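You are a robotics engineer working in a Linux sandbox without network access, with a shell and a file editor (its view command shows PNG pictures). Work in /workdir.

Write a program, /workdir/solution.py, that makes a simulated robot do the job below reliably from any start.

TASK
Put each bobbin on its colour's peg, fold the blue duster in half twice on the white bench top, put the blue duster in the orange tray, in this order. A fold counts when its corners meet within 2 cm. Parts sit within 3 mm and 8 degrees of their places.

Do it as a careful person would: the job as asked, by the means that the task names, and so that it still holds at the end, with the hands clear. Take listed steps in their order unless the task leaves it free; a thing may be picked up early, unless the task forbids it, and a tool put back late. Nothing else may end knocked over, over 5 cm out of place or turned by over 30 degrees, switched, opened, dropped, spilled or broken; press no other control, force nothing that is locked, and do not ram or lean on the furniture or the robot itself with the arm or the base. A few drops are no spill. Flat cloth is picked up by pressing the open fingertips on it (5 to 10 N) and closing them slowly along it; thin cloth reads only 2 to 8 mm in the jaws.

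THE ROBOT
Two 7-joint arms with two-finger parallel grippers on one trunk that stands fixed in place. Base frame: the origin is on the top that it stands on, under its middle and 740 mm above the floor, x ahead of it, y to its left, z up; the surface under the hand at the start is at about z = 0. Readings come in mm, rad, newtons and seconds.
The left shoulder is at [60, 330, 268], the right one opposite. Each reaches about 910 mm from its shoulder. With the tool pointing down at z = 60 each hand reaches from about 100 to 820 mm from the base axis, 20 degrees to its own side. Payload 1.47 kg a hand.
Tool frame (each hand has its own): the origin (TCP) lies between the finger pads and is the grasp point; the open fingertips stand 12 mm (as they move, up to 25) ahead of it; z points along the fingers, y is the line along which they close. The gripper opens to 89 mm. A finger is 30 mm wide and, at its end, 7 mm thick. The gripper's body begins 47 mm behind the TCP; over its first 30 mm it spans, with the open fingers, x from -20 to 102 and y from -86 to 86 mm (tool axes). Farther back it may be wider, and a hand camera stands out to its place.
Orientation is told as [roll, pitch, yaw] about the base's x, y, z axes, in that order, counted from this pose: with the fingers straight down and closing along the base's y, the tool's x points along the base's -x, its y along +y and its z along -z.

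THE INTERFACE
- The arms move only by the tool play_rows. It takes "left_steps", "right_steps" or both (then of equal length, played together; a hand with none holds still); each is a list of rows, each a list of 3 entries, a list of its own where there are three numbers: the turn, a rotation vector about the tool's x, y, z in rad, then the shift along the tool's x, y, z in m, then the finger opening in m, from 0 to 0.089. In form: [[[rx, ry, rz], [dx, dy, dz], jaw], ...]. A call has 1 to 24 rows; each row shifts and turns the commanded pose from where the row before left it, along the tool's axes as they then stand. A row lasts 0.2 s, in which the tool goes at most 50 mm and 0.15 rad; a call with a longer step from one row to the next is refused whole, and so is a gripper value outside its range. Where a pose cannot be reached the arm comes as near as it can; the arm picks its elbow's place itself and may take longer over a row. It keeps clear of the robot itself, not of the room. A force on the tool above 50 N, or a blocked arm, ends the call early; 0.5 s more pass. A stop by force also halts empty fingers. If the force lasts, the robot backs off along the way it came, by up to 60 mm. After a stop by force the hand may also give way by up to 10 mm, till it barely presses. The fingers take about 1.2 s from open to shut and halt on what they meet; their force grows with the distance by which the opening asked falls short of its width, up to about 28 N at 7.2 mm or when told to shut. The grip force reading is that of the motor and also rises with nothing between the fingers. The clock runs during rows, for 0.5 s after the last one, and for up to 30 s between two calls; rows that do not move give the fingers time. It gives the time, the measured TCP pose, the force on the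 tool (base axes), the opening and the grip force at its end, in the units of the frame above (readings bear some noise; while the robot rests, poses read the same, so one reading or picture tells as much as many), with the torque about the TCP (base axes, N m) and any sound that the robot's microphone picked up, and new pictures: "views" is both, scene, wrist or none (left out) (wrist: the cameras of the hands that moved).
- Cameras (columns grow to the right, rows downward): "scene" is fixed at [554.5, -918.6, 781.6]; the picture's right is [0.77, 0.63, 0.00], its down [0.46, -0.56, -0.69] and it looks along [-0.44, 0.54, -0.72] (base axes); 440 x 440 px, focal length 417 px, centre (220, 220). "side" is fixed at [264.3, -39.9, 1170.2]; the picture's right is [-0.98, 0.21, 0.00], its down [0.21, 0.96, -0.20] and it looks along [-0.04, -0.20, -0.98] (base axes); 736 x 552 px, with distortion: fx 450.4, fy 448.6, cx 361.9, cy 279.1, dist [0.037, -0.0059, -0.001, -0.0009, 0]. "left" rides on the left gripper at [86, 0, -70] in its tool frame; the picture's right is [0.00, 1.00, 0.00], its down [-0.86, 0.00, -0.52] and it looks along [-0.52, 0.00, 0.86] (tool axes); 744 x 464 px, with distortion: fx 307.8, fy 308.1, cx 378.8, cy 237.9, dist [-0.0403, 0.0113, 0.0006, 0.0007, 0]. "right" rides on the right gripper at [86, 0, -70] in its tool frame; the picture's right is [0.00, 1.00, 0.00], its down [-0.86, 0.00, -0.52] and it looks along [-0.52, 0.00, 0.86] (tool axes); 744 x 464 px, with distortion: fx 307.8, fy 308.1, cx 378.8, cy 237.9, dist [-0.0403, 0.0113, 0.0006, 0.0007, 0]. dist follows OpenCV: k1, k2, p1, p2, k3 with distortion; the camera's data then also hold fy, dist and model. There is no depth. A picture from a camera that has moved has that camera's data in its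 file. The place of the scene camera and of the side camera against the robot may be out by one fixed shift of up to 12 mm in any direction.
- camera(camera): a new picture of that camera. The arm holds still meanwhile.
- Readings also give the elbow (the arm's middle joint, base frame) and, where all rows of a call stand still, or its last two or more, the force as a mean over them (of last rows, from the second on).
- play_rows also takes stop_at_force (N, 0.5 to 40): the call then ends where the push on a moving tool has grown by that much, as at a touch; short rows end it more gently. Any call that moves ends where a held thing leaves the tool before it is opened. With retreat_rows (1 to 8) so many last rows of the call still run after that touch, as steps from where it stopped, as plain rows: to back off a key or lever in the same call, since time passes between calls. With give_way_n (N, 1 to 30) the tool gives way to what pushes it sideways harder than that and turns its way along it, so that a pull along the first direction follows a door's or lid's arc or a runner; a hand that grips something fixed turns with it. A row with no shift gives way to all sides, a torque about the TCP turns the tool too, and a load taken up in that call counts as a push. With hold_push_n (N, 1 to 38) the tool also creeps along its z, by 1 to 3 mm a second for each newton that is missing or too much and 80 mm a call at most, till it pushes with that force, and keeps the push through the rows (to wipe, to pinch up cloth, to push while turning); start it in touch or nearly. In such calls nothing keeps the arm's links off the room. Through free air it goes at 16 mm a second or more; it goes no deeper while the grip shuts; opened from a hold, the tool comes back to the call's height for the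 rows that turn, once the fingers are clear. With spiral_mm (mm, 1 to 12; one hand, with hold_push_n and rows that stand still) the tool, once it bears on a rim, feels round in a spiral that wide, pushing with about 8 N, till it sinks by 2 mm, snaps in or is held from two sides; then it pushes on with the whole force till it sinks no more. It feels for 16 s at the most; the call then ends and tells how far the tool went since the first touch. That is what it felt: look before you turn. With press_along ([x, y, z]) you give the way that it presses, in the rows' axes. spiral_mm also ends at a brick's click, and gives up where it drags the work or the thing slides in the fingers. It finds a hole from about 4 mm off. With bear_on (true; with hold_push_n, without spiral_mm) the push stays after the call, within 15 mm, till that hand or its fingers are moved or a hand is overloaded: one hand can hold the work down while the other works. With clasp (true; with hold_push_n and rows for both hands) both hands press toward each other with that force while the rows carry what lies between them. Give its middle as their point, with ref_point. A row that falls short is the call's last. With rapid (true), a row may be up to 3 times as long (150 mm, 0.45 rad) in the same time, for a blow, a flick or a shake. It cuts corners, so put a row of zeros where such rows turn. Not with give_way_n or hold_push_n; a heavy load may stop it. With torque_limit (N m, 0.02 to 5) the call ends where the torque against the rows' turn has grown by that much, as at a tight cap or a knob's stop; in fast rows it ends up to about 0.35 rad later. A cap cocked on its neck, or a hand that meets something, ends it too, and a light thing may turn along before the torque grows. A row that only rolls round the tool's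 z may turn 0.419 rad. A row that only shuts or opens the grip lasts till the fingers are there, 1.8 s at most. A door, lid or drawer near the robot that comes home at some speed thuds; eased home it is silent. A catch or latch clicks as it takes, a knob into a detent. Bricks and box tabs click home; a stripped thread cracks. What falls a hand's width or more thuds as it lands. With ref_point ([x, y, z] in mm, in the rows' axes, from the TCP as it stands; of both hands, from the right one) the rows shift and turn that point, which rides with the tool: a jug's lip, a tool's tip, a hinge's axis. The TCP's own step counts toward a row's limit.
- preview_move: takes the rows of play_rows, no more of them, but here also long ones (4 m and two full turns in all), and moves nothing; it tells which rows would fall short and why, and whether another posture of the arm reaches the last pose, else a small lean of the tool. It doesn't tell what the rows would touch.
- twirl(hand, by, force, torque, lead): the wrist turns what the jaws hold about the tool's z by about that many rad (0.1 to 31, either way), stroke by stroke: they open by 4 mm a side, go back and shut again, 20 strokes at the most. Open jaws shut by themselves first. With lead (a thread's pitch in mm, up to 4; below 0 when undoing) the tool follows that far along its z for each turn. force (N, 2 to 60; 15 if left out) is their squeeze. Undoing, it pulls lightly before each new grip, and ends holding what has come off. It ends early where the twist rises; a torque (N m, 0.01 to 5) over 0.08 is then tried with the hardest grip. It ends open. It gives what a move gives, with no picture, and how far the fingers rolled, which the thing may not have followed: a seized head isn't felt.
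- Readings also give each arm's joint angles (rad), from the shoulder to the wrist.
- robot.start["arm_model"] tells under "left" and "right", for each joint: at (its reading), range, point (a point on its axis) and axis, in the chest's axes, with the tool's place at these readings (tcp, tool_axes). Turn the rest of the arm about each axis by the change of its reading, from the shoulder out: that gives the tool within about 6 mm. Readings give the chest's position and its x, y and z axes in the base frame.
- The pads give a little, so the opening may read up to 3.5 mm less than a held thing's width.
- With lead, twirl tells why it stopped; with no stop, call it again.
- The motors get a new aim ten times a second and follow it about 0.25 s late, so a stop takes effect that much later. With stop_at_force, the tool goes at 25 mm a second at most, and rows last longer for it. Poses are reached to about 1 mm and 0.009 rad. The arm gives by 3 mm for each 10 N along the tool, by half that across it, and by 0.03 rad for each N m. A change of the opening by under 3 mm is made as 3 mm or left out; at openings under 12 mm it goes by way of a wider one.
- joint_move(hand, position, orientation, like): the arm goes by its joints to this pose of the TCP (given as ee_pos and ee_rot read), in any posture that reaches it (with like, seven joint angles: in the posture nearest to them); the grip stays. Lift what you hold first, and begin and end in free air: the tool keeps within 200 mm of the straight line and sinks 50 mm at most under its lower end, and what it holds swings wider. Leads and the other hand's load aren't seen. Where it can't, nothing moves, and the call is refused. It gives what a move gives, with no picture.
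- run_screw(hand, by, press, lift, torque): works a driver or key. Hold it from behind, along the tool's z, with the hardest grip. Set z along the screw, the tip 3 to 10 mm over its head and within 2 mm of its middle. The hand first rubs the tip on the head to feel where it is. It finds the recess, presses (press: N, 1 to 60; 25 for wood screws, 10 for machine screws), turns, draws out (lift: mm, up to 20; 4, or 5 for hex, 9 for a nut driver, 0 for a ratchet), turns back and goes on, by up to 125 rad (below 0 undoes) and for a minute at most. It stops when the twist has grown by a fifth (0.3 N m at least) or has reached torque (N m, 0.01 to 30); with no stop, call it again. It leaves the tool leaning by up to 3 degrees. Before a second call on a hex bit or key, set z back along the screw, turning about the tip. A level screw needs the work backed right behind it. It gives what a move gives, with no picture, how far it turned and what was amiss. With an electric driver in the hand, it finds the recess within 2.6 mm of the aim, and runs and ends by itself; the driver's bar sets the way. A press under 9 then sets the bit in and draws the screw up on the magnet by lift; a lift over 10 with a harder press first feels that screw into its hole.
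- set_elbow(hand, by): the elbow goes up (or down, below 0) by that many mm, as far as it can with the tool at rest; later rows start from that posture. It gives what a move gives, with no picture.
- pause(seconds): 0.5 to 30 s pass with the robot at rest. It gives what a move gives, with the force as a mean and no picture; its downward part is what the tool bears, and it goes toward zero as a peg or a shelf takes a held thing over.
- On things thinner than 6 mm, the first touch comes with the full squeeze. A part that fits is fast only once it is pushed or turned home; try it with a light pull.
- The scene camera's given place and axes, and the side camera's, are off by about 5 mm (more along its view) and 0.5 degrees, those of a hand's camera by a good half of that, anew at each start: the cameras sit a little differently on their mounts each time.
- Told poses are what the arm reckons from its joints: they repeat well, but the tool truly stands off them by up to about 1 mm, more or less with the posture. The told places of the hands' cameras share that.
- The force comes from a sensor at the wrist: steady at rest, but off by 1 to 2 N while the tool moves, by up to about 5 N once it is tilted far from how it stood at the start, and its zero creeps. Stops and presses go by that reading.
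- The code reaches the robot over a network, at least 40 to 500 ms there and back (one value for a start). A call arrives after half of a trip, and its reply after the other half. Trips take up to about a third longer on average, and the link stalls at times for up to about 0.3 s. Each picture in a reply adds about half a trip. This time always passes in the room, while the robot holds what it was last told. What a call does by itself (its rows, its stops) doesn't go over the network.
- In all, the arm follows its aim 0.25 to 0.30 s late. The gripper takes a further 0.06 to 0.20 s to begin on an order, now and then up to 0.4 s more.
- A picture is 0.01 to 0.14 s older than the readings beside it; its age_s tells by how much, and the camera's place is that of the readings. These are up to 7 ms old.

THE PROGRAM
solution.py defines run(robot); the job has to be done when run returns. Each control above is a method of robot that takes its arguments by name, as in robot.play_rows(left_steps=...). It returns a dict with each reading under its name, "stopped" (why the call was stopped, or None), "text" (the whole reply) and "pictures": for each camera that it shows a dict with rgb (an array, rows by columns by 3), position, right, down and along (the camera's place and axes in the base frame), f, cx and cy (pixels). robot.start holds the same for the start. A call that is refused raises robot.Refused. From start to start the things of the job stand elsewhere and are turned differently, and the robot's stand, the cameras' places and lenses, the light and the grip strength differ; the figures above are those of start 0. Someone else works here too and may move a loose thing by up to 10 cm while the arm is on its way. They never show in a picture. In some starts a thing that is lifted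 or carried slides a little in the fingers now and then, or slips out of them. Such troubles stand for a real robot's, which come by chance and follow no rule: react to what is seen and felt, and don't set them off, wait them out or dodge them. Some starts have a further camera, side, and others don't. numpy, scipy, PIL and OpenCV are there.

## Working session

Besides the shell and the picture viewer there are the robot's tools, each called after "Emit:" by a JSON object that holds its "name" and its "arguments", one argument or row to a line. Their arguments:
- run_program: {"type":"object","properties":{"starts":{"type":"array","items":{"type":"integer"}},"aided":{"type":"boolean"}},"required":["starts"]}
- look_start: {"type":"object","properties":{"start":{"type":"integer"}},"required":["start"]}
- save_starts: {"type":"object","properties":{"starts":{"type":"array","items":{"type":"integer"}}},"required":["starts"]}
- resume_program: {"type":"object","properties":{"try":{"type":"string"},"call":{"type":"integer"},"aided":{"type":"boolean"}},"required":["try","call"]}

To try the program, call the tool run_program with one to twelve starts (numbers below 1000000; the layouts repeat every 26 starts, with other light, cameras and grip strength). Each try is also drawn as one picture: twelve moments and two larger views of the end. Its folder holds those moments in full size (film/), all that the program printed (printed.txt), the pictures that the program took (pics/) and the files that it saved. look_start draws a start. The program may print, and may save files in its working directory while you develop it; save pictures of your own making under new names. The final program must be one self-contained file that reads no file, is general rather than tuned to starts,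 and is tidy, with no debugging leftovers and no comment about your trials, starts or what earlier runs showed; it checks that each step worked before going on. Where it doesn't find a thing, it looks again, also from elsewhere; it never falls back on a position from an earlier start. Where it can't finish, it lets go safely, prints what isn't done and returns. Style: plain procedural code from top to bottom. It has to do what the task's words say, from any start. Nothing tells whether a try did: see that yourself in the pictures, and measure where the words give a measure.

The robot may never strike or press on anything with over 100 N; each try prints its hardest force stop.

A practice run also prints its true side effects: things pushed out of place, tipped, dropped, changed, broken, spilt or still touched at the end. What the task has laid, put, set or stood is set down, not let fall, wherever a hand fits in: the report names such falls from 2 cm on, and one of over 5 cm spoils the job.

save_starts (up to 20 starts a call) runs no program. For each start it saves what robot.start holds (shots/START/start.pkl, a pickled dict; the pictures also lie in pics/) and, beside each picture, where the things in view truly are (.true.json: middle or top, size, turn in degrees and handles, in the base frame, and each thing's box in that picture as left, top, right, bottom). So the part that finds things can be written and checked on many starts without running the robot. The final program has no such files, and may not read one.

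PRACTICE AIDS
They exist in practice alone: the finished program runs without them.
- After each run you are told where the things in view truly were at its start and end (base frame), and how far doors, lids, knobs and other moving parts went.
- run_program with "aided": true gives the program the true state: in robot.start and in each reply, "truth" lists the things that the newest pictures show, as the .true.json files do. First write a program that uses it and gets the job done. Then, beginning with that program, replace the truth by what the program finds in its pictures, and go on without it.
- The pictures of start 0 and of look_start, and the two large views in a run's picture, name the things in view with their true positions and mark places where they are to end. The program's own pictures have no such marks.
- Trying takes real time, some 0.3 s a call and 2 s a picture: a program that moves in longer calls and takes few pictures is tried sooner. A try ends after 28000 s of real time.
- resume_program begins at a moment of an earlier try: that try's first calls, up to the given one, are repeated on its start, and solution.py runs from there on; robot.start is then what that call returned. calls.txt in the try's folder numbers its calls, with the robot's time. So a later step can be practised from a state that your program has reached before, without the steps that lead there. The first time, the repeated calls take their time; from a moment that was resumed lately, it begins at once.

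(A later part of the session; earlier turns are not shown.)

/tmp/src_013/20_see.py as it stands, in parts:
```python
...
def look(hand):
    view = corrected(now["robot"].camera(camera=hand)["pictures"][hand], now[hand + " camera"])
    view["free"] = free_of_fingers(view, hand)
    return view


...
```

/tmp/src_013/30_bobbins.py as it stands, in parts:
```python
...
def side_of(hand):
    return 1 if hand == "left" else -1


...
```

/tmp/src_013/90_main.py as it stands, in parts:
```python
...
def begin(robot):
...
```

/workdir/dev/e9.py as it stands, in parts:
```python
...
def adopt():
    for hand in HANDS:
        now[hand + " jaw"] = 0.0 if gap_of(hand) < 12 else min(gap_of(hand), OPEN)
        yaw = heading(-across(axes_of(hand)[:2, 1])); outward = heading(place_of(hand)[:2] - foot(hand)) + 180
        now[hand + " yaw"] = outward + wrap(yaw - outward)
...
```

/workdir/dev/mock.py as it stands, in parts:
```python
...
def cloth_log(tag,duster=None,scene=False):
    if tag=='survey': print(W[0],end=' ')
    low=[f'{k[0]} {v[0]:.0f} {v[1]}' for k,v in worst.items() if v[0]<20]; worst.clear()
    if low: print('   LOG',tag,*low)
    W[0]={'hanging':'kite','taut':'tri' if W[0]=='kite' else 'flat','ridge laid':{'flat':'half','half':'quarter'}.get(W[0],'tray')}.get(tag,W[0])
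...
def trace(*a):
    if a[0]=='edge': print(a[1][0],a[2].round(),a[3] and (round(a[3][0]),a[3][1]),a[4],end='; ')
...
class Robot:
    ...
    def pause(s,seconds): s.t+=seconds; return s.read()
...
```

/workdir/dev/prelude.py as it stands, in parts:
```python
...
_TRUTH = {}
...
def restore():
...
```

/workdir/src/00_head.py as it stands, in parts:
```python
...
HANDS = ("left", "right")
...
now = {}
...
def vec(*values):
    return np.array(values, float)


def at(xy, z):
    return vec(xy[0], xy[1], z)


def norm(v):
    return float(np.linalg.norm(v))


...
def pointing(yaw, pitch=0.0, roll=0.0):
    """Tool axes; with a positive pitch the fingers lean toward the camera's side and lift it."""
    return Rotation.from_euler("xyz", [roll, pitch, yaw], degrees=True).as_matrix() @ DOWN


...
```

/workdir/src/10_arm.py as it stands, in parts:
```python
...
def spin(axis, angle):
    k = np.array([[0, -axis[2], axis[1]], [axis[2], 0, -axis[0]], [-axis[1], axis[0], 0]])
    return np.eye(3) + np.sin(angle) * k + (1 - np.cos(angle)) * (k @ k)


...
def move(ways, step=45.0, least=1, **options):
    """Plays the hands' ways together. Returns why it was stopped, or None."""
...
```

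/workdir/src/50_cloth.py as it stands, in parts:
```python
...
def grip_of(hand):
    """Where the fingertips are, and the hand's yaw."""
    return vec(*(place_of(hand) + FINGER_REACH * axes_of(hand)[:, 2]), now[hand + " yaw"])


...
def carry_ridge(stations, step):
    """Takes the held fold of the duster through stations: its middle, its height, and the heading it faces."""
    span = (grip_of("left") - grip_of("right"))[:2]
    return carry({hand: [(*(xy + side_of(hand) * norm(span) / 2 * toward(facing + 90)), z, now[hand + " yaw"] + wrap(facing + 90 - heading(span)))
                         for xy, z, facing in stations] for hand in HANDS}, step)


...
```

```bash
cd /workdir && tail -8 src/50_cloth.py; cat src/90_main.py src/40_cloth_see.py; cat dev/prelude.py dev/e9.py dev/x10.py dev/x11.py build.py dev/pv.py dev/l2.py
```

```text
        elif in_tray(duster):
            return
        else:
            find_tray()
            if lay_in_tray(duster):
                now["duster y"] = now["tray"][1]
        put_down()
    raise GiveUp("the duster is not folded and in the tray")


# ---------------------------------------------------------------- the job

def begin(robot):
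    now.clear()
    now.update({"robot": robot, "reading": robot.start, "front": 500.0, "seated": [], "failed": [], "missed": [],
                "pairs in a row": 0, "tray": vec(300, 200, 0)})
    read_arm_model(robot.start)
    for hand in HANDS:
        now[hand + " jaw"], now[hand + " camera"] = min(gap_of(hand), OPEN), np.zeros(6)


def run(robot):
    begin(robot)
    try:
        hand = survey()
        put_bobbins(hand)
        go(hand, jaw=OPEN)
        keep('bobbins')
        fold_duster()
    except GiveUp as reason:
        trace("GAVE UP", reason)
        print("Not done:", reason)


# ---------------------------------------------------------------- duster and tray in pictures

def disc(diameter):
    return cv2.getStructuringElement(cv2.MORPH_ELLIPSE, (int(diameter) | 1,) * 2)


def see_duster(view, level=3.0, cell=1.5):
    """The duster's outline (counter-clockwise, a point every 1.5 mm), stripes and corners; None if it is not seen."""
    xy = grid((20, -950), (now["front"] + 120, 750), cell)
    colours, seen = sample(view, xy, level)
    red, green, blue = np.moveaxis(np.log(np.maximum(balanced(view, colours), 0.02)), -1, 0)
    tint, chill = (cv2.GaussianBlur(blue - other, (0, 0), 0.7) for other in (red, green))
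    eye, free = view["place"], seen.copy()
    for height in (PLATE_TOP, PLATE_TOP + BOBBIN_HEIGHT):
        scale = (eye[2] - level) / (eye[2] - height)
        free &= np.linalg.norm(xy - eye[:2] - scale * (peg_of("blue") - eye[:2]), axis=2) > DISC_RADIUS * scale + 2
    dark = cv2.morphologyEx((free & (tint > 0.26) & (chill > 0.12)).astype(np.uint8), cv2.MORPH_OPEN, disc(2))
    distance = cell * cv2.distanceTransform(1 - dark, cv2.DIST_L2, 3)
    bench = seen & (distance > 15) & (distance < 45) & (green > -0.6) & (np.abs(tint) < 0.15)
    if not bench.any():
        return None
    pale = free & (distance < 13) & (tint > np.median(tint[bench]) + 0.1) & (chill > np.median(chill[bench]) + 0.055)
    mask = cv2.morphologyEx(cv2.morphologyEx(dark | pale, cv2.MORPH_OPEN, disc(2)), cv2.MORPH_CLOSE, disc(8 / cell))
    contour = max(cv2.findContours(mask, cv2.RETR_EXTERNAL, cv2.CHAIN_APPROX_NONE)[0], key=cv2.contourArea, default=None)
    if contour is None or cv2.contourArea(contour) * cell ** 2 < 1500:
        return None
    cells = contour[::1 if cv2.contourArea(contour[..., ::-1].copy(), True) > 0 else -1, 0, ::-1]
    points = ndimage.gaussian_filter1d(xy[tuple(cells.T)], 0.8, axis=0, mode="wrap")
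    lengths = np.concatenate([[0], np.cumsum(np.linalg.norm(np.diff(points, axis=0), axis=1))])
    stations = np.arange(0, lengths[-1], 1.5)
    outline = np.column_stack([np.interp(stations, lengths, c) for c in points.T])
    hidden = cv2.dilate((~seen).astype(np.uint8), disc(10 / cell))[tuple(cells.T)]
    slopes = (cv2.Sobel(tint, cv2.CV_32F, 0, 1) + 1j * cv2.Sobel(tint, cv2.CV_32F, 1, 0)) ** 2
    inner = cv2.erode(mask, disc(8 / cell)) > 0
    duster = {"outline": outline, "hidden": np.interp(stations, lengths, hidden) > 0,
              "inner": xy[inner], "slopes": slopes[inner], "area": cv2.contourArea(outline.astype(np.float32))}
    duster["middle"] = duster["inner"].mean(axis=0) if inner.any() else outline.mean(axis=0)
    duster["corners"] = sorted(find_corners(duster), key=lambda corner: -corner["score"])
    return duster


def edge_from(points):
    """Fits the edge along points that lead away from a corner: a point on it, its direction and its visible length."""
    near = points[3:19]
    middle = near.mean(axis=0)
    direction = np.linalg.svd(near - middle)[2][0]
    direction *= np.sign(direction @ (near[-1] - near[0]))
    chords = points[8:] - points[:-8]
    astray = (chords @ direction < 0.8 * np.linalg.norm(chords, axis=1)) & (np.arange(len(chords)) > 2)
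    return middle, direction, 1.5 * (np.argmax(astray) + 5 if astray.any() else len(points))


def find_corners(duster):
    """The outline's points; a point scores near 1 if it is sharp, square and in line with the stripes, as a true corner is."""
    outline = duster["outline"]
    before, after = outline - np.roll(outline, 10, axis=0), np.roll(outline, -10, axis=0) - outline
    bends = wrap(np.degrees(np.arctan2(after[:, 1], after[:, 0]) - np.arctan2(before[:, 1], before[:, 0])))
    for i in np.flatnonzero((bends > 40) & (bends == ndimage.maximum_filter1d(bends, 21, mode="wrap"))):
        if duster["hidden"].take(np.arange(i - 14, i + 15), mode="wrap").any():
            continue
        middles, edges, lengths = zip(*(edge_from(outline.take(i + way * np.arange(80), axis=0, mode="wrap")) for way in (1, -1)))
        opening = wrap(heading(edges[1]) - heading(edges[0]))
        tip = outline[i]
        if 30 < opening < 150:
            tip = middles[0] + edges[0] * np.linalg.solve(np.column_stack([edges[0], -edges[1]]), middles[1] - middles[0])[0]
        blunt = norm(tip - outline[i])
        slopes = duster["slopes"][np.linalg.norm(duster["inner"] - outline[i], axis=1) < 42]
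        stripes = np.degrees(np.angle(slopes.sum())) / 2
        askew = np.mean([abs(wrap(4 * (heading(edge) - stripes))) / 4 for edge in edges])
        score = np.exp(-((opening - 90) / 25) ** 2 - (askew / 16) ** 2 - (max(blunt - 2.5, 0) / 2.5) ** 2)
        yield {"tip": tip if blunt < 6 else outline[i], "edges": edges, "lengths": lengths, "score": float(score),
               "inward": unit(unit(after[i]) - unit(before[i])) if score < 0.2 else unit(edges[0] + edges[1]),
               "index": i, "why": (opening, askew, blunt)}


def hem_between(duster, first, second):
    """How much of the shorter way round the outline between two corners is a straight hem, from 0 to 1."""
    count = len(duster["outline"])
    steps = (second["index"] - first["index"] + count // 2) % count - count // 2
    points = duster["outline"].take(first["index"] + np.arange(0, steps, 12 * np.sign(steps)), axis=0, mode="wrap")
    in_line = []
    for a, b in zip(points, points[2:]):
        slopes = duster["slopes"][np.linalg.norm(duster["inner"] - (a + b) / 2, axis=1) < 28]
        in_line.append(abs(wrap(4 * heading(b - a) - 2 * np.degrees(np.angle(slopes.sum())))) < 60)
    return np.mean(in_line) * (1.5 * abs(steps) < 1.2 * norm(first["tip"] - second["tip"]))


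def side_along(duster, direction):
    """The length of the duster's side that runs in a direction, told by the stripes."""
    crosses = abs(wrap(2 * heading(direction) - np.degrees(np.angle(duster["slopes"].sum())))) < 90
    return ACROSS_STRIPES if crosses else ALONG_STRIPES


def hem_middle(duster, corner, way):
    """The point half a side round the outline from a corner, and the way inward from there; None if that is no flat hem."""
    marks = duster["outline"].take(corner["index"] + way * np.arange(0, 150, 12), axis=0, mode="wrap")
    marks[0] = corner["tip"]
    lengths = np.concatenate([[0], np.cumsum(np.linalg.norm(np.diff(marks, axis=0), axis=1))])
    half = side_along(duster, marks[8] - marks[0]) / 2
    before, middle, beyond = (vec(*(np.interp(half + offset, lengths, c) for c in marks.T)) for offset in (-45, 0, 20))
    straight = norm(middle - marks[0]) / half
    hem = hem_between(duster, corner, {"index": corner["index"] + way * 140, "tip": marks[-1]})
    trace("hem", corner["tip"], corner["score"], middle, half, straight, hem, heading(beyond - before))
    along = unit(beyond - before)
    return (middle, way * across(along)) if straight > 0.975 and hem > 0.7 else None


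def hem_middles(duster):
    """Where to pinch the left and the right hem for the first fold; None unless they lie flat from the front corners on."""
    corners = [corner for corner in duster["corners"] if corner["score"] > 0.3 and corner["tip"][0] > duster["middle"][0]]
    for left, right in itertools.permutations(corners, 2):
        span = left["tip"] - right["tip"]
        if duster["area"] > 0.55 * DUSTER ** 2 and DUSTER - 70 < span[1] and norm(span) < DUSTER + 25:
            pinches = [hem_middle(duster, left, 1), hem_middle(duster, right, -1)]
            if all(pinches):
                return pinches
    return None


def quadrangle_of(duster):
    """The four corners of a squarish outline: front left, front right, back right, back left."""
    facing = wrap(4 * cv2.minAreaRect(duster["outline"].astype(np.float32))[2]) / 4
    return np.array([duster["outline"][(duster["outline"] @ toward(facing + turn)).argmax()] for turn in (45, -45, -135, 135)])


def see_front(view):
    """The x of the bench's very edge."""
    xy = grid((now["front"] - 25, view["place"][1] - 300), (now["front"] + 30, view["place"][1] + 300), 1.0)
    colours, seen = sample(view, xy, 0)
    shades = balanced(view, colours)
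    drop = -np.diff(shades[:, seen.all(axis=0) & is_bare(shades[:8]).all(axis=0)].sum(axis=(1, 2)))
    weights = np.maximum(drop - drop.max() / 2, 1e-6)
    return float(weights @ (xy[1:, 0, 0] - 0.5) / weights.sum())


def see_tray(view):
    """The tray's middle and turn, if all of it is in the picture; else None."""
    xy = grid((-50, -600), (now["front"] + 50, 800), 3.0)
    colours, seen = sample(view, xy, TRAY_RIM)
    mask = cv2.morphologyEx((colour_fit(balanced(view, colours), "copper") * seen > 0.4).astype(np.uint8), cv2.MORPH_OPEN, disc(2))
    contour = max(cv2.findContours(mask, cv2.RETR_EXTERNAL, cv2.CHAIN_APPROX_NONE)[0], key=cv2.contourArea, default=None)
    if contour is None:
        return None
    middle, size, turn = cv2.minAreaRect(xy[contour[:, 0, 1], contour[:, 0, 0]].astype(np.float32))
    trace("tray", middle, size, turn)
    return vec(*middle, wrap(4 * turn) / 4) if np.all(np.abs(np.array(size) - 2 * TRAY_HALF) < 25) else None


import time as _time, pickle as _pickle
np.set_printoptions(precision=1, suppress=True, linewidth=200)
_T0 = _time.time()
def _fmt(a):
    if isinstance(a, (float, np.floating)): return f"{a:.2f}"
    if isinstance(a, (tuple, list)): return "(" + ", ".join(_fmt(b) for b in a) + ")"
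    if isinstance(a, dict): return "{" + ", ".join(f"{k}: {_fmt(b)}" for k, b in a.items()) + "}"
    return str(a)
def trace(*a):
    if a[0][0] == '?' and not a[1]: return
    with open('log.txt', 'a') as f:
        print(f"[{now['reading']['clock']:.0f}|{_time.time()-_T0:.0f}|c{_N[0]}]", *[_fmt(b) for b in a], file=f)
_N = [0]
_PIC = [0]
_CLOCK = [0]
_STATES = []
_TRUTH = {}
class Spy:
    def __init__(self, robot): self.r = robot; self.start = robot.start; self.Refused = robot.Refused; self.note(robot.start)
    def note(self, r):
        for t in (r.get('truth') or []): _TRUTH[t['name']] = t
    def __getattr__(self, name):
        f = getattr(self.r, name)
        def g(*a, **k):
            r = f(*a, **k); _N[0] += 1; self.note(r)
            if r.get('stopped') and 'as much as was asked' not in str(r['stopped']):
                trace("STOPPED", name, r['stopped'][:110], *[r.get(h + x) for h in HANDS for x in ('_ee_pos', '_contact_force', '_joint angles')])
            if name == 'camera':
                _PIC[0] += 1
                with open('cams.txt', 'a') as c: print(_PIC[0], _N[0], k['camera'], gap_of('left'), gap_of('right'), file=c)
            if 'clock' in r: _CLOCK[0] = r['clock']
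            return r
        return g
def truth_log(tag, colour):
    t = _TRUTH.get(colour + ' wire bobbin')
    if t: trace("   truth", tag, t['centre'], t.get('tilt'), "peg", peg_of(colour), "H", _TRUTH['bobbin holder']['centre'], _TRUTH['bobbin holder']['yaw'])
_begin = begin
def begin(robot): _begin(Spy(robot))
def cloth_truth():
    now["robot"].camera(camera="side")
    return _TRUTH.get('blue duster')
def cloth_log(tag, duster=None, scene=False):
    if duster: trace("   seen", 'pic', _PIC[0], 'area %.2f' % (duster['area'] / DUSTER ** 2), [(c['tip'].round().astype(int).tolist(), round(c['score'], 2)) for c in duster['corners'][:4]])
    if 'truth' not in now["robot"].start: return
    if not duster: now["robot"].camera(camera="scene")
    d = _TRUTH.get('blue duster')
    trace("   cloth", tag, np.array(d['own_corners']).round().astype(int).tolist(), d['lies_open'], 'top', int(d['top_z']),
          *[f"{h[0]}={(place_of(h) + 25 * axes_of(h)[:, 2]).round().astype(int).tolist()}/{gap_of(h)}" for h in HANDS if now[h + ' jaw'] < 70])
def keep(tag):
    with open(f'state_{tag}.pkl', 'wb') as f:
        _pickle.dump({'_clock': _CLOCK[0], '_tag': tag, **{k: v for k, v in now.items() if k not in ('robot', 'reading', 'survey')}}, f)
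    trace("KEPT", tag, _CLOCK[0])
def restore():
    import base64, zlib
    clock = now['reading']['clock']
    if clock < 1: return None
    states = [_pickle.loads(zlib.decompress(base64.b64decode(s))) for s in _STATES]
    state = min(states, key=lambda s: abs(s['_clock'] - clock))
    trace("RESTORED", state['_tag'], state['_clock'], clock)
    now.update({k: v for k, v in state.items() if k[0] != '_'})
    return state['_tag']
def guard(f):
    def run(robot):
        try:
            f(robot)
        except Exception:
            import traceback
            trace("CRASH", traceback.format_exc())
    return run
def adopt():
    for hand in HANDS:
        now[hand + " jaw"] = 0.0 if gap_of(hand) < 12 else min(gap_of(hand), OPEN)
        yaw = heading(-across(axes_of(hand)[:2, 1])); outward = heading(place_of(hand)[:2] - foot(hand)) + 180
        now[hand + " yaw"] = outward + wrap(yaw - outward)
def loop(folds, rounds):
    for _ in range(rounds):
        duster = find_duster()
        ok = folds and is_folded(duster, folds)
        keep(f"folds{folds}_{_}")
        if folds == 0:
            pinches = hem_middles(duster)
            if pinches: folds += fold_first(duster, pinches)
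            else: spread(duster)
        elif folds == 1: folds += fold_again(duster)
        elif in_tray(duster): return
        elif lay_in_tray(duster): now["duster y"] = now["tray"][1]
        put_down()
def spread_true():
    c = np.array(_TRUTH['blue duster']['own_corners'], float)
    return round(max(norm((a - b)[:2]) for a in c for b in c)), round(max(norm(a - b) for a in c for b in c))
def lay_forward(y):
    path = ((256, 200), (236, 168), (186, 148), (136, 110), (96, 60), (71, 25), (51, 12))
    stations = [(vec(now["front"] - back, y), z, 0.0) for back, z in path]
    carry_ridge(stations[:1], 20.0); now["robot"].pause(seconds=1.5); cloth_log("hangs")
    carry_ridge(stations[1:], 16.0); cloth_log("laid")
    let_go(HANDS, 45.0)
@guard
def run(robot):
    begin(robot); restore(); adopt()
    lay_forward(-170); put_down()
    travel("right", vec(545, -420, 100), pointing(180)); go("right", jaw=0.0); go("right", vec(545, -420, 15))
    go("right", vec(490, -420, 15), step=3.0, stop_at_force=3); trace("edge touch", place_of("right") - (15, 0, 25))
    go("right", vec(545, -420, 15)); go("right", vec(545, -420, 110))
    d = find_duster(); is_folded(d, 2); trace("SPREAD", spread_true()); keep("end")
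def spread_true():
    c = np.array(_TRUTH['blue duster']['own_corners'], float)
    return round(max(norm((a - b)[:2]) for a in c for b in c)), round(max(norm(a - b) for a in c for b in c))
@guard
def run(robot):
    begin(robot); restore(); adopt()
    d = find_duster(); trace("ends", now["edge"], fold_ends(d)); slide_over_edge(d); put_down()
    d = find_duster(); is_folded(d, 2); trace("ends", now["edge"], fold_ends(d)); keep("jut")
    lay_in_tray(fold_ends(d)); put_down(); now["duster y"] = now["tray"][1]
    d = find_duster(); is_folded(d, 2); trace("SPREAD", spread_true(), in_tray(d))
import sys, glob, re
src = ''.join(open(f).read() for f in sorted(glob.glob('/workdir/src/*.py')))
if sys.argv[1:] == ['final']:
    import ast
    drop = set()
    for node in ast.walk(ast.parse(src)):
        if isinstance(node, ast.Expr) and isinstance(node.value, ast.Call) and getattr(node.value.func, 'id', '') in ('trace', 'truth_log', 'keep', 'cloth_log'):
            drop |= set(range(node.lineno, node.end_lineno + 1))
    src = ''.join(l for i, l in enumerate(src.splitlines(True), 1) if i not in drop)
else:
    src += open('/workdir/dev/prelude.py').read() + ''.join('\n' + open(f).read() for f in sys.argv[1:] if f.endswith('.py'))
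    import pickle, zlib, base64, os
    for f in sys.argv[1:]:
        if f.endswith('.pkl'):
            s = pickle.load(open(f, 'rb')); s.pop('room', None)
            calls = [l.split() for l in open(os.path.dirname(f) + '/calls.txt') if l[0].isdigit()]
            if '_clock' not in s:
                tag = os.path.basename(f)[6:-4]
                line = [l for l in open(os.path.dirname(f) + '/log.txt') if 'KEPT ' + tag in l][0]
                t = float(line[1:].split('|')[0])
                s['_tag'], s['_clock'] = tag, max(float(c[1]) for c in calls if float(c[1]) < t + 0.8)
            print(f, 'call', [(c[0], c[1], c[3]) for c in calls if abs(float(c[1]) - s['_clock']) < 0.25])
            src += '_STATES.append(%r)\n' % base64.b64encode(zlib.compress(pickle.dumps(s))).decode()
compile(src, 'solution.py', 'exec')
open('/workdir/solution.py', 'w').write(src)
print(len(src.splitlines()), 'lines')
"""pv.py RUN call[:zoomx,zoomy,size] ... raw picture taken at or before that call of the try"""
import sys,glob,cv2,numpy as np
run='/workdir/runs/'+sys.argv[1]
L=[l.split() for l in open(run+'/cams.txt')]
fs=sorted(glob.glob(run+'/pics/*.png'),key=lambda f:int(f.split('/')[-1].split('_')[0]))[-len(L):]
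ims=[]
for a in sys.argv[2:]:
    c,*z=a.split(':'); k=max(i for i,l in enumerate(L) if int(l[1])<=int(c)); im=cv2.imread(fs[k])
    if z:
        x,y,w=map(int,z[0].split(',')); h=int(w*0.625); im=cv2.getRectSubPix(im,(w,h),(x,y))
    im=cv2.resize(im,(int(im.shape[1]*400/im.shape[0]),400),interpolation=cv2.INTER_CUBIC)
    im=np.clip(255*(im/255.)**0.8*1.1,0,255).astype(np.uint8); cv2.putText(im,c,(4,16),0,0.6,(0,0,255),1); ims.append(im)
W=max(i.shape[1] for i in ims); ims=[np.pad(i,((0,0),(0,W-i.shape[1]),(0,0))) for i in ims]
n=3 if len(ims) in (3,5,6) or len(ims)>6 else min(2,len(ims)); ims+=[ims[0]*0]*(-len(ims)%n)
cv2.imwrite('/workdir/v/a.png',np.vstack([np.hstack(ims[i:i+n]) for i in range(0,len(ims),n)]))
import sys,re,numpy as np
for s in sys.argv[1:]:
    for l in open(f'/workdir/runs/{s}/log.txt'):
        if re.search('touched|refused|tray \\(|KEPT|RESTORED|drift| seen ',l): continue
        l=re.sub(r'^\[(\d+)\|\d+\|c(\d+)\]\s+',r'c\2 ',l.rstrip()).replace(', ',',').replace('cloth ','').replace('.00','')
        print(re.sub(r'\s+',' ',l)[:165])
```

```bash
cd /workdir && python3 dev/l2.py 030_start6 | cut -c1-260 | tail -40; ls runs/030_start6 runs/030_start6/pics
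```

```text
c4 survey ((312,-266,1),(304,-266,14),(293,-271,7),(306,-272,11)) 0.26 top 24
c4 ends 510.33 ([ 488. -111.9],[ 489.5 -245. ])
c9 corner left [478.8 -79.9] 1 ([482.1 -73.9],0.81,(103.50,120),(90.41,7.44,2.33))
c16 pinched left ((322,-247,1),(315,-246,14),(305,-250,5),(317,-251,10)) 0.25 top 26 l=[469,-91,7]/6.4
c18 slid ((354,-216,1),(348,-214,14),(337,-219,7),(349,-220,11)) 0.25 top 26 l=[504,-57,7]/6.4
c29 survey ((354,-216,1),(347,-214,14),(336,-219,7),(349,-220,11)) 0.25 top 22
c29 outline 2 ((527,-42),(522,-230),(334,-220),(339,-30)) [187.3 188.3 190.1 188.3] 1.10
c29 ends 510.95 ([534.5 -74.3],[ 537.5 -197.6])
c32 edge pose left 45 [533.3 -61.8 25.3]
c35 edge pose right 55 [ 535.7 -210.1 22.4]
c39 scoop (5.30,(0,-0.10,2.50)) (5.30,(-1.50,-0.40,4))
c42 scooped ((359,-219,1),(354,-217,14),(343,-222,8),(355,-223,11)) 0.25 top 27 l=[518,-74,10]/5.3 r=[519,-198,11]/5.3
c46 tray again () [313. 178.5 0. ]
c49 ridge hangs ((476,83,72),(463,110,64),(470,87,60),(468,83,70)) 0.06 top 260 l=[479,241,234]/4.0 r=[479,115,236]/4.0
c52 ridge laid ((417,88,18),(416,117,5),(423,94,11),(418,88,7)) 0.23 top 45 l=[260,241,20]/4.4 r=[259,117,21]/5.3
c65 survey ((416,85,18),(416,113,5),(421,91,11),(416,84,7)) 0.26 top 38
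c65 outline 2 ((423,274),(412,85),(226,91),(218,280)) [189.9 186.9 189. 205. ] 1.10
c65 SPREAD (29,31) True
runs/030_start6:
calls.txt
cams.txt
film
film.png
log.txt
pics
printed.txt
solution.py
state_jut.pkl

runs/030_start6/pics:
398_right.json
398_right.png
402_right.json
402_right.png
407_left.json
407_left.png
414_scene.json
414_scene.png
416_scene.json
416_scene.png
427_right.json
427_right.png
436_left.json
436_left.png
437_right.json
437_right.png
439_left.json
439_left.png
440_right.json
440_right.png
441_scene.json
441_scene.png
444_left.json
444_left.png
445_right.json
445_right.png
448_scene.json
448_scene.png
451_scene.json
451_scene.png
464_right.json
464_right.png
```

```bash
cd /workdir && python3 dev/pv.py 030_start6 29 37 38 40 41 45 46 49 65
```

```text
(no output)
```

View /workdir/v/a.png

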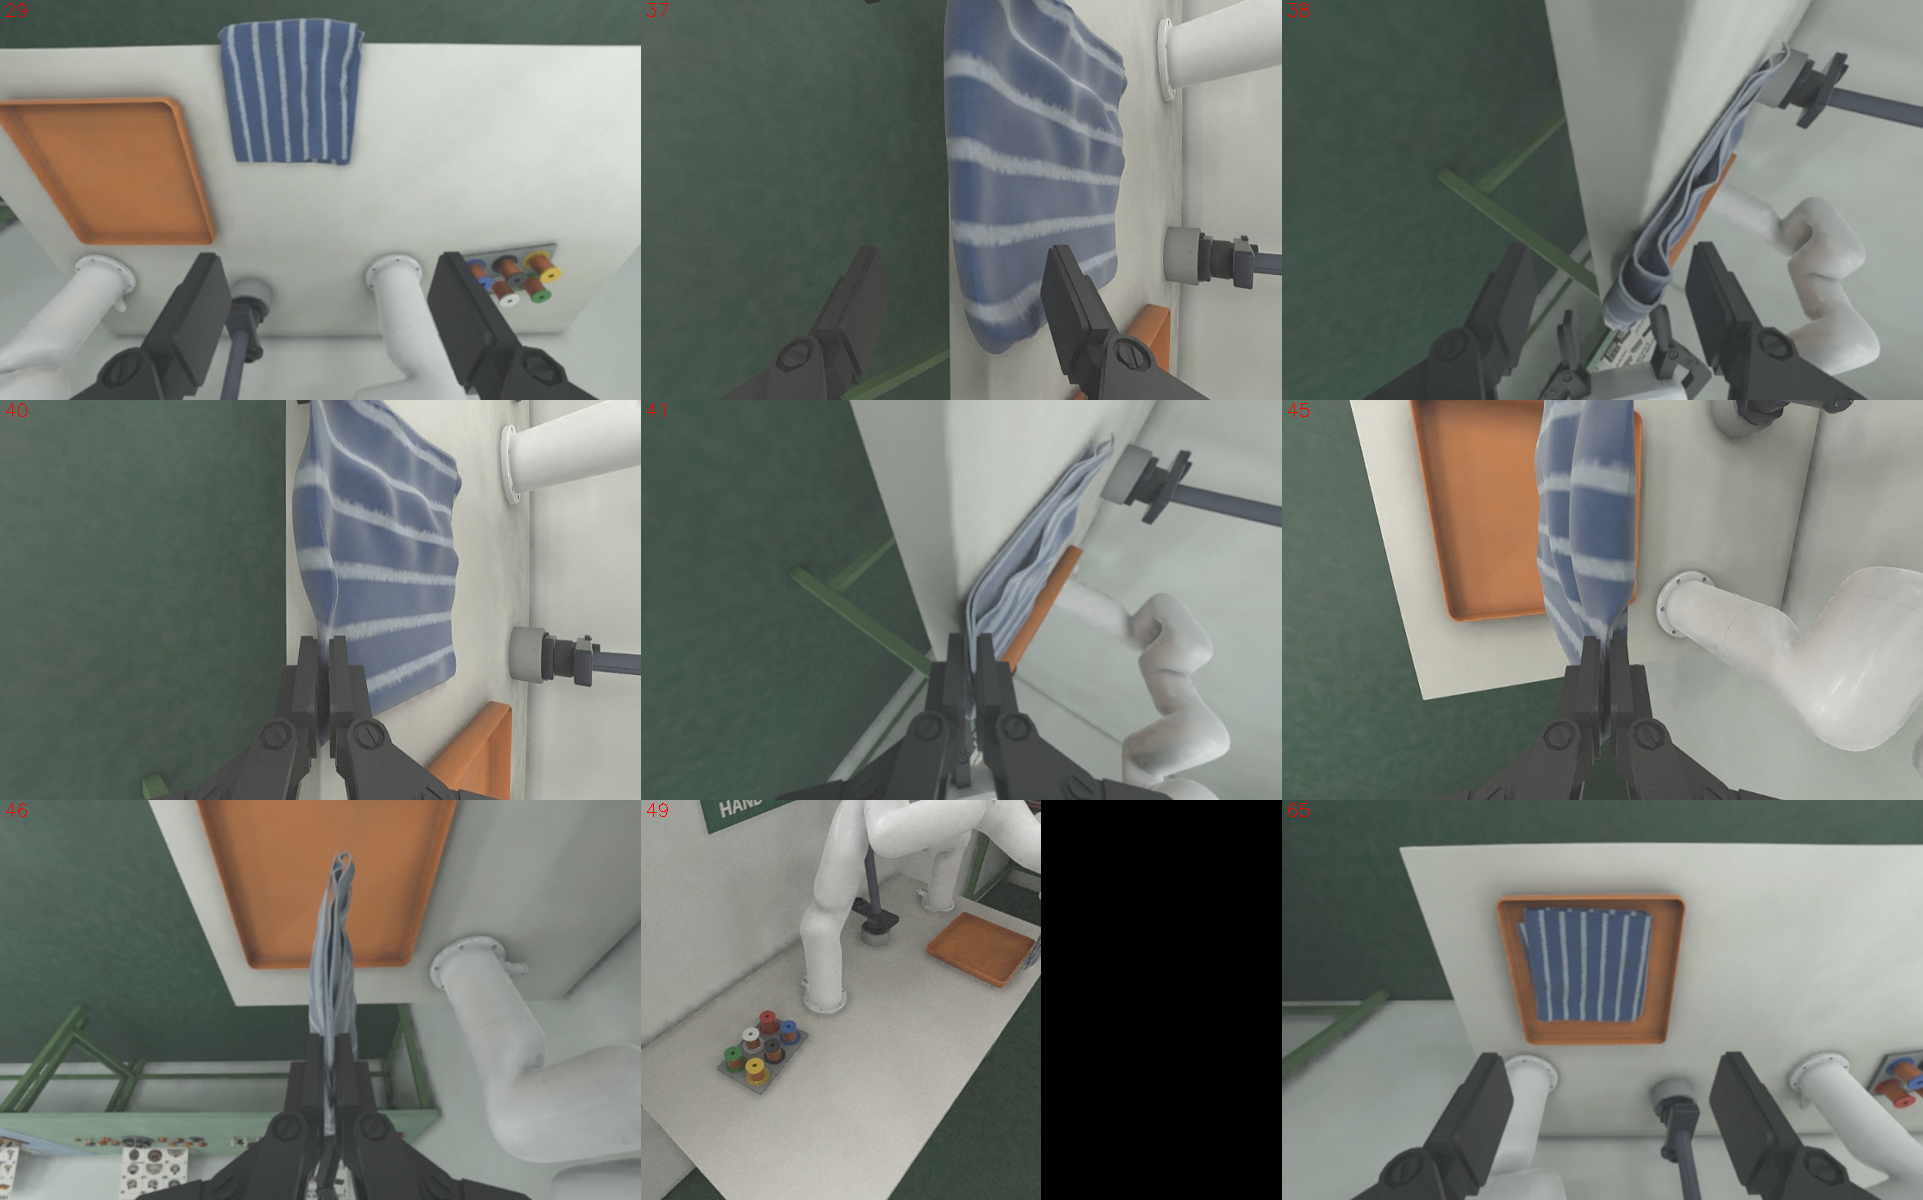

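```bash
cd /workdir && cat > dev/x12.py <<'EOF'
def spread_true():
    c = np.array(_TRUTH['blue duster']['own_corners'], float)
    return round(max(norm((a - b)[:2]) for a in c for b in c)), round(max(norm(a - b) for a in c for b in c))
def edge_axes(hand, roll, lean=30):
    return spin(vec(0, 1, 0), np.radians(roll)) @ spin(vec(-side_of(hand), 0, 0), np.radians(lean)) @ pointing(90)
@guard
def run(robot):
    begin(robot); restore(); adopt()
    tips = {h: grip_of(h)[:3] for h in HANDS}
    for z, roll in ((50, 35), (100, 20), (150, 10), (190, 0), (240, 0)):
        move({h: [(at(tips[h], z) - 25 * edge_axes(h, roll)[:, 2], edge_axes(h, roll), None)] for h in HANDS}, 14.0)
        cloth_log(f"z{z}"); trace(now["reading"]["left_contact_force"], now["reading"]["right_contact_force"])
    now["robot"].pause(seconds=2); cloth_log("rest"); look("left"); look("right")
    for h in HANDS: now[h + " yaw"] = 90.0
    m = (grip_of("left") + grip_of("right"))[:2] / 2
    carry_ridge([(m, 240, 0.0)], 14.0); cloth_log("lean19"); look("left")
    carry_ridge([(vec(479, 178), 240, 0.0)], 20.0); now["robot"].pause(seconds=1.5); cloth_log("moved"); look("left")
EOF
python3 build.py dev/e9.py dev/x12.py runs/030_start6/state_jut.pkl; sed -n 1,400p runs/030_start6/calls.txt | awk '$1>=380 && $1<=392' | cut -c1-120
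```

```text
runs/030_start6/state_jut.pkl call [('373', '644.6', 'joint_move'), ('374', '644.8', 'camera')]
1834 lines
380 655.4 s joint_move
381 661.2 s play_rows
382 661.4 s camera
383 661.6 s camera
384 664.7 s play_rows
385 664.9 s camera
386 665.1 s camera
387 665.4 s camera
388 669.8 s play_rows
389 674.6 s play_rows
390 674.8 s camera
391 675.1 s camera
392 678.1 s play_rows
```

Emit:
{"name": "resume_program", "arguments": {
  "try": "030_start6",
  "call": 387,
  "aided": true
}}

```text
start 6: the program ran to its end; ended at 687 s after 21 calls; force stops 0; side effects: wiping cloth is still touched; picture: runs/031_start6/film.png
truly, at the start (base frame, mm): bobbin holder middle [65.0, -575.0, 24.0], turned -81.0 degrees; red wire bobbin middle [318.0, -352.0, 23.0], turned 164.0 degrees; white wire bobbin middle [199.0, -453.0, 23.0], turned 115.0 degrees; green wire bobbin middle [412.0, -632.0, 23.0], turned 101.0 degrees; blue wire bobbin middle [197.0, -535.0, 23.0], turned -91.0 degrees; black wire bobbin middle [240.0, -322.0, 23.0], turned -150.0 degrees; yellow wire bobbin middle [413.0, -450.0, 23.0], turned 79.0 degrees; blue duster middle [370.0, -168.0, 22.0], its own corners [[358.0, -209.0, 1.0], [272.0, -123.0, 1.0], [432.0, -167.0, 1.0], [373.0, -247.0, 14.0]], 21% lying open; white bench top top [160.0, -210.0, 0.0], turned 90.0 degrees; cloth tray top [310.0, 175.0, 4.0], turned 90.0 degrees; orange tray middle [310.0, 175.0, 14.0], turned 90.0 degrees
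truly, at the end (base frame, mm): bobbin holder middle [65.0, -575.0, 24.0], turned -80.0 degrees; red wire bobbin middle [20.0, -514.0, 33.0], turned 66.0 degrees; white wire bobbin middle [32.0, -581.0, 33.0], turned 56.0 degrees; green wire bobbin middle [43.0, -647.0, 33.0], turned 54.0 degrees; blue wire bobbin middle [87.0, -502.0, 33.0], turned -115.0 degrees; black wire bobbin middle [99.0, -570.0, 33.0], turned 113.0 degrees; yellow wire bobbin middle [110.0, -637.0, 33.0], turned 20.0 degrees; blue duster middle [477.0, 182.0, 161.0], its own corners [[476.0, 84.0, 74.0], [462.0, 110.0, 67.0], [470.0, 91.0, 63.0], [467.0, 86.0, 71.0]], 5% lying open; white bench top top [160.0, -210.0, 0.0], turned 90.0 degrees; cloth tray top [310.0, 175.0, 4.0], turned 90.0 degrees; orange tray middle [310.0, 175.0, 14.0], turned 90.0 degrees
```

```bash
cd /workdir && python3 dev/l2.py 031_start6; cat runs/031_start6/cams.txt; python3 dev/pv.py 031_start6 2 4 6 8 12 13 14 17 21
```

```text
c2 z50 ((373,-221,1),(368,-218,14),(357,-224,8),(368,-225,10)) 0.23 top 69 l=[517,-74,49]/4.0 r=[518,-198,48]/4.4
c2 (0.10,0.30,0.80) (-0.50,-0.10,0.30)
c4 z100 ((415,-223,1),(409,-220,14),(399,-226,8),(410,-228,10)) 0.17 top 124 l=[517,-73,99]/4.0 r=[519,-197,100]/4.0
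c4 (0.10,0.30,0.40) (-0.80,0,-0.20)
c6 z150 ((472,-226,1),(454,-216,12),(449,-222,1),(458,-226,6)) 0.11 top 176 l=[518,-74,150]/4.0 r=[519,-198,150]/4.0
c6 (0.30,0.10,0.90) (-0.40,-0.10,-0.20)
c8 z190 ((505,-226,24),(493,-208,18),(499,-220,11),(496,-225,22)) 0.06 top 215 l=[517,-74,191]/4.0 r=[519,-198,190]/4.0
c8 (0.50,0.10,0.60) (-0.40,-0.30,-0.20)
c10 z240 ((516,-228,73),(501,-208,67),(511,-221,59),(507,-226,70)) 0.05 top 265 l=[518,-74,239]/4.0 r=[518,-198,240]/4.0
c10 (0.30,0.40,0.60) (-0.50,0,-0.30)
c12 rest ((516,-228,73),(502,-208,66),(510,-221,59),(507,-226,70)) 0.05 top 265 l=[518,-74,239]/4.0 r=[518,-198,240]/4.0
c16 lean19 ((517,-229,76),(501,-204,68),(511,-222,64),(508,-227,73)) 0.06 top 264 l=[518,-73,240]/4.0 r=[519,-197,241]/4.0
c20 moved ((476,84,74),(462,110,67),(469,91,63),(467,86,72)) 0.06 top 263 l=[478,239,240]/4.0 r=[478,116,239]/4.0
1 2 scene 4.0 4.4
2 4 scene 4.0 4.0
3 6 scene 4.0 4.0
4 8 scene 4.0 4.0
5 10 scene 4.0 4.0
6 12 scene 4.0 4.0
7 13 left 4.0 4.0
8 14 right 4.0 4.0
9 16 scene 4.0 4.0
10 17 left 4.0 4.0
11 20 scene 4.0 4.0
12 21 left 4.0 4.0
```

View /workdir/v/a.png

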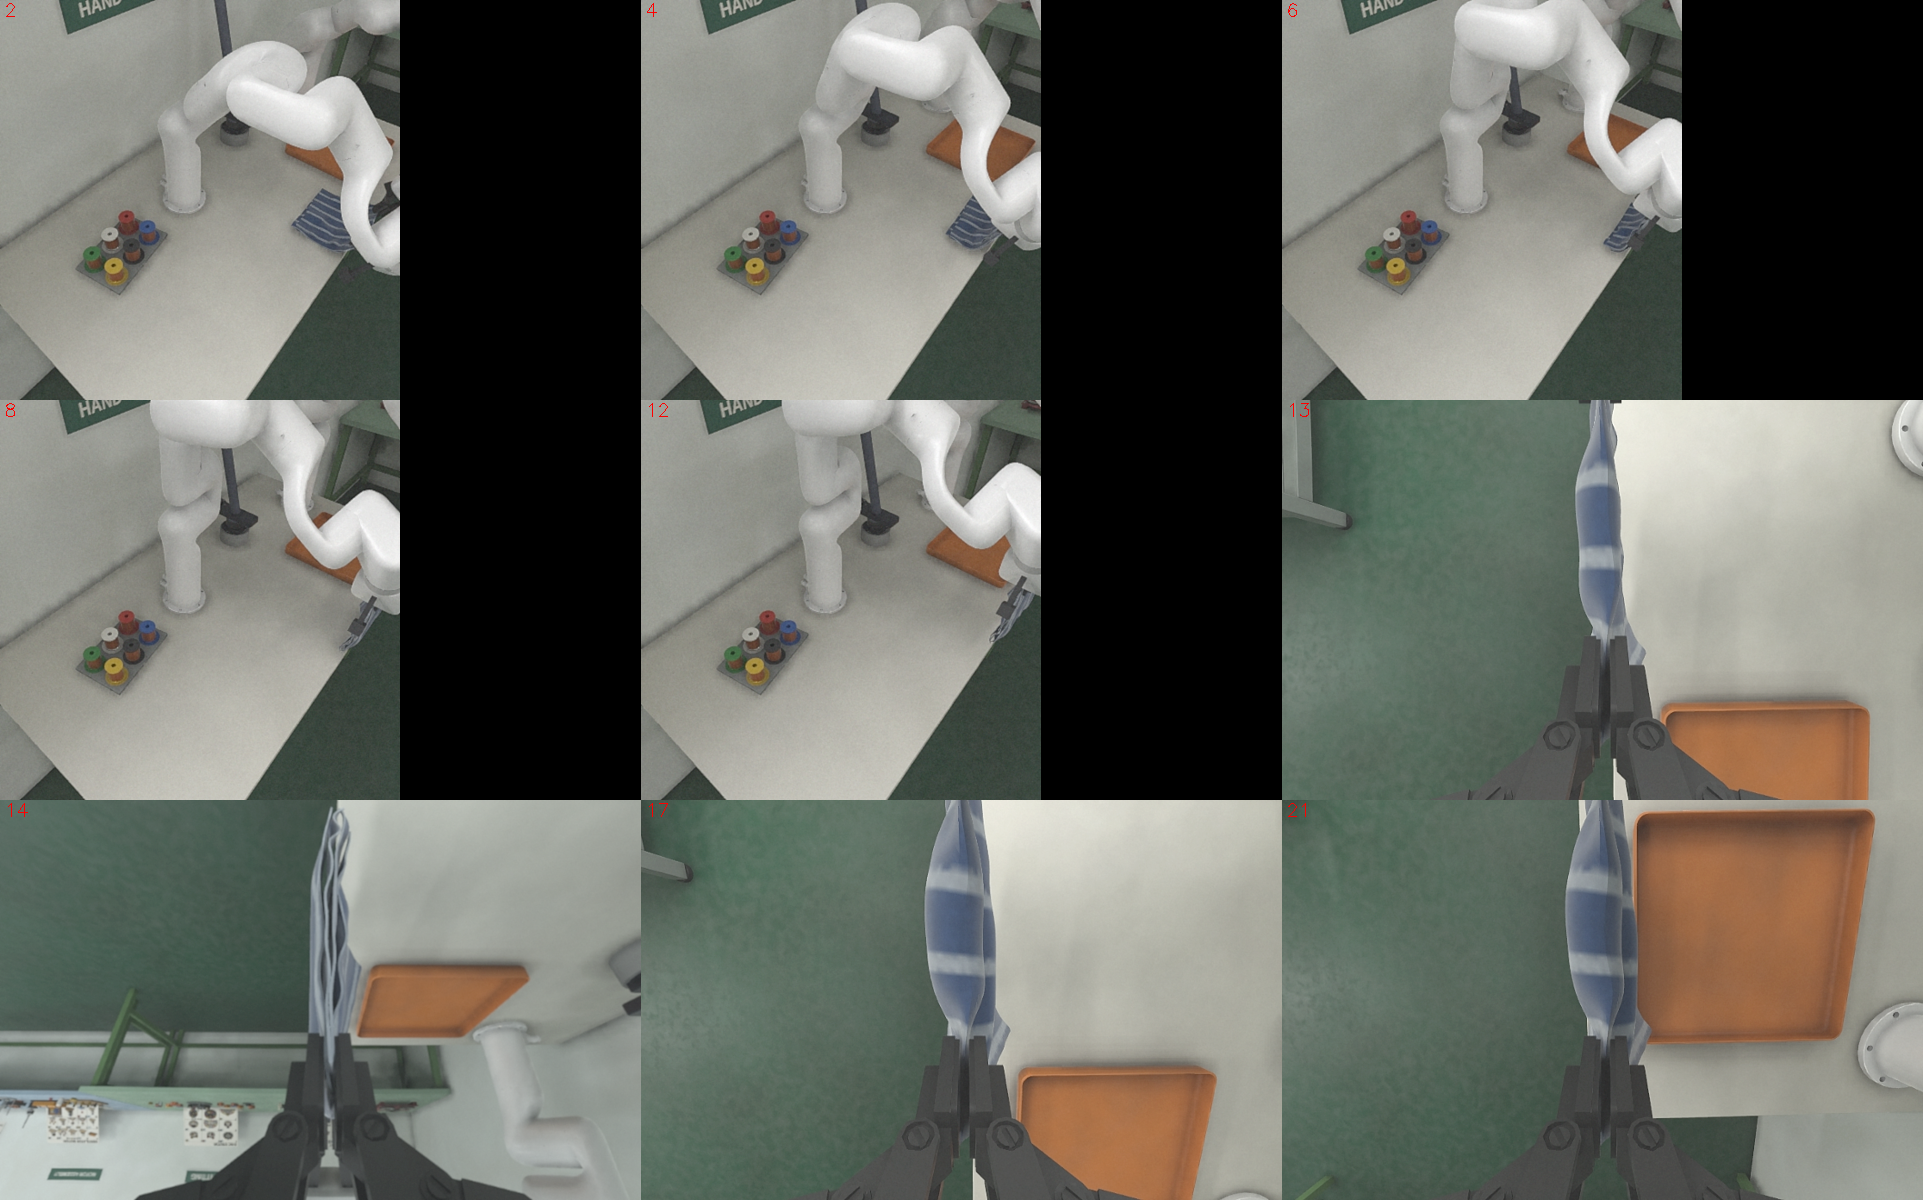

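```bash
cd /workdir && python3 dev/l2.py 020_start6 028_start6 | cut -c1-170
```

```text
c14 survey ((468,-65,1),(461,-456,1),(226,-446,3),(224,-66,3)) 0.78 top 19 l=[379,446,375]/59.6
c14 hem [465.5 -68. ] 1 [277.3 -65.6] 188.50 1 1 179.76
c14 hem [ 461.8 -455.1] 0.93 [ 273.6 -455. ] 188.50 1 1 180
c19 edge left [277.2 -79.6] (89.76,0) True
c26 pinched left ((441,-50,1),(462,-446,1),(227,-444,3),(252,-69,3)) 0.74 top 24 l=[277,-79,5]/2.9
c29 edge right [ 273.6 -441. ] (90,-9) True
c36 pinched right ((441,-58,1),(431,-453,1),(252,-444,3),(250,-71,3)) 0.67 top 28 l=[277,-80,6]/2.9 r=[273,-430,9]/3.3
c40 ridge hangs ((524,-10,44),(533,-402,44),(509,-402,33),(513,-26,37)) 0.10 top 225 l=[533,-32,209]/2.9 r=[534,-382,206]/3.3
c43 ridge laid ((467,-14,11),(462,-408,8),(474,-412,1),(481,-24,1)) 0.47 top 26 l=[305,-32,10]/2.9 r=[305,-385,12]/3.5
c55 survey ((467,-14,11),(463,-407,9),(474,-412,1),(481,-24,1)) 0.51 top 15
c55 outline 1 ((475,-23),(474,-411),(284,-404),(284,-20)) [387.4 190.2 383.3 190.8] 1.06
c60 edge left [ 297.8 -212.4] (178.55,0) True
c67 pinched left ((437,-23,12),(434,-400,8),(445,-405,1),(452,-30,1)) 0.46 top 38 l=[297,-212,7]/3.5
c71 edge right [ 458.2 -216.4] (178.55,0) True
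c78 pinched right ((466,-49,13),(468,-364,5),(475,-376,1),(476,-58,1)) 0.41 top 42 l=[299,-212,9]/3.5 r=[459,-216,8]/4.8
c82 ridge hangs ((548,-182,49),(528,-174,53),(540,-178,40),(538,-184,51)) 0.05 top 245 l=[533,-9,207]/3.5 r=[533,-166,207]/4.4
c85 ridge laid ((471,-186,17),(458,-190,1),(472,-185,9),(467,-189,7)) 0.21 top 50 l=[316,-10,12]/3.5 r=[315,-167,13]/4.4
c96 survey ((472,-185,17),(459,-190,1),(473,-184,10),(468,-189,7)) 0.26 top 21
c96 outline 2 ((467,4),(470,-183),(276,-185),(269,1)) [187.6 193.6 185.7 198. ] 1.08
c3 hangs ((249,-258,35),(227,-263,47),(238,-268,35),(238,-269,43)) 0.06 top 235 l=[247,-92,200]/3.5 r=[247,-250,201]/4.4
c5 laid ((309,-264,1),(301,-263,14),(290,-268,7),(303,-269,11)) 0.22 top 53 l=[454,-92,12]/3.5 r=[453,-248,15]/4.8
c16 edge touch [ 509.7 -420.3 -9.3]
c22 survey ((312,-266,1),(304,-266,14),(293,-271,7),(306,-272,11)) 0.26 top 24
c22 outline 2 ((480,-80),(478,-276),(291,-273),(291,-83)) [196.4 186.7 189.4 188.6] 1.08
c22 SPREAD (20,21)
```

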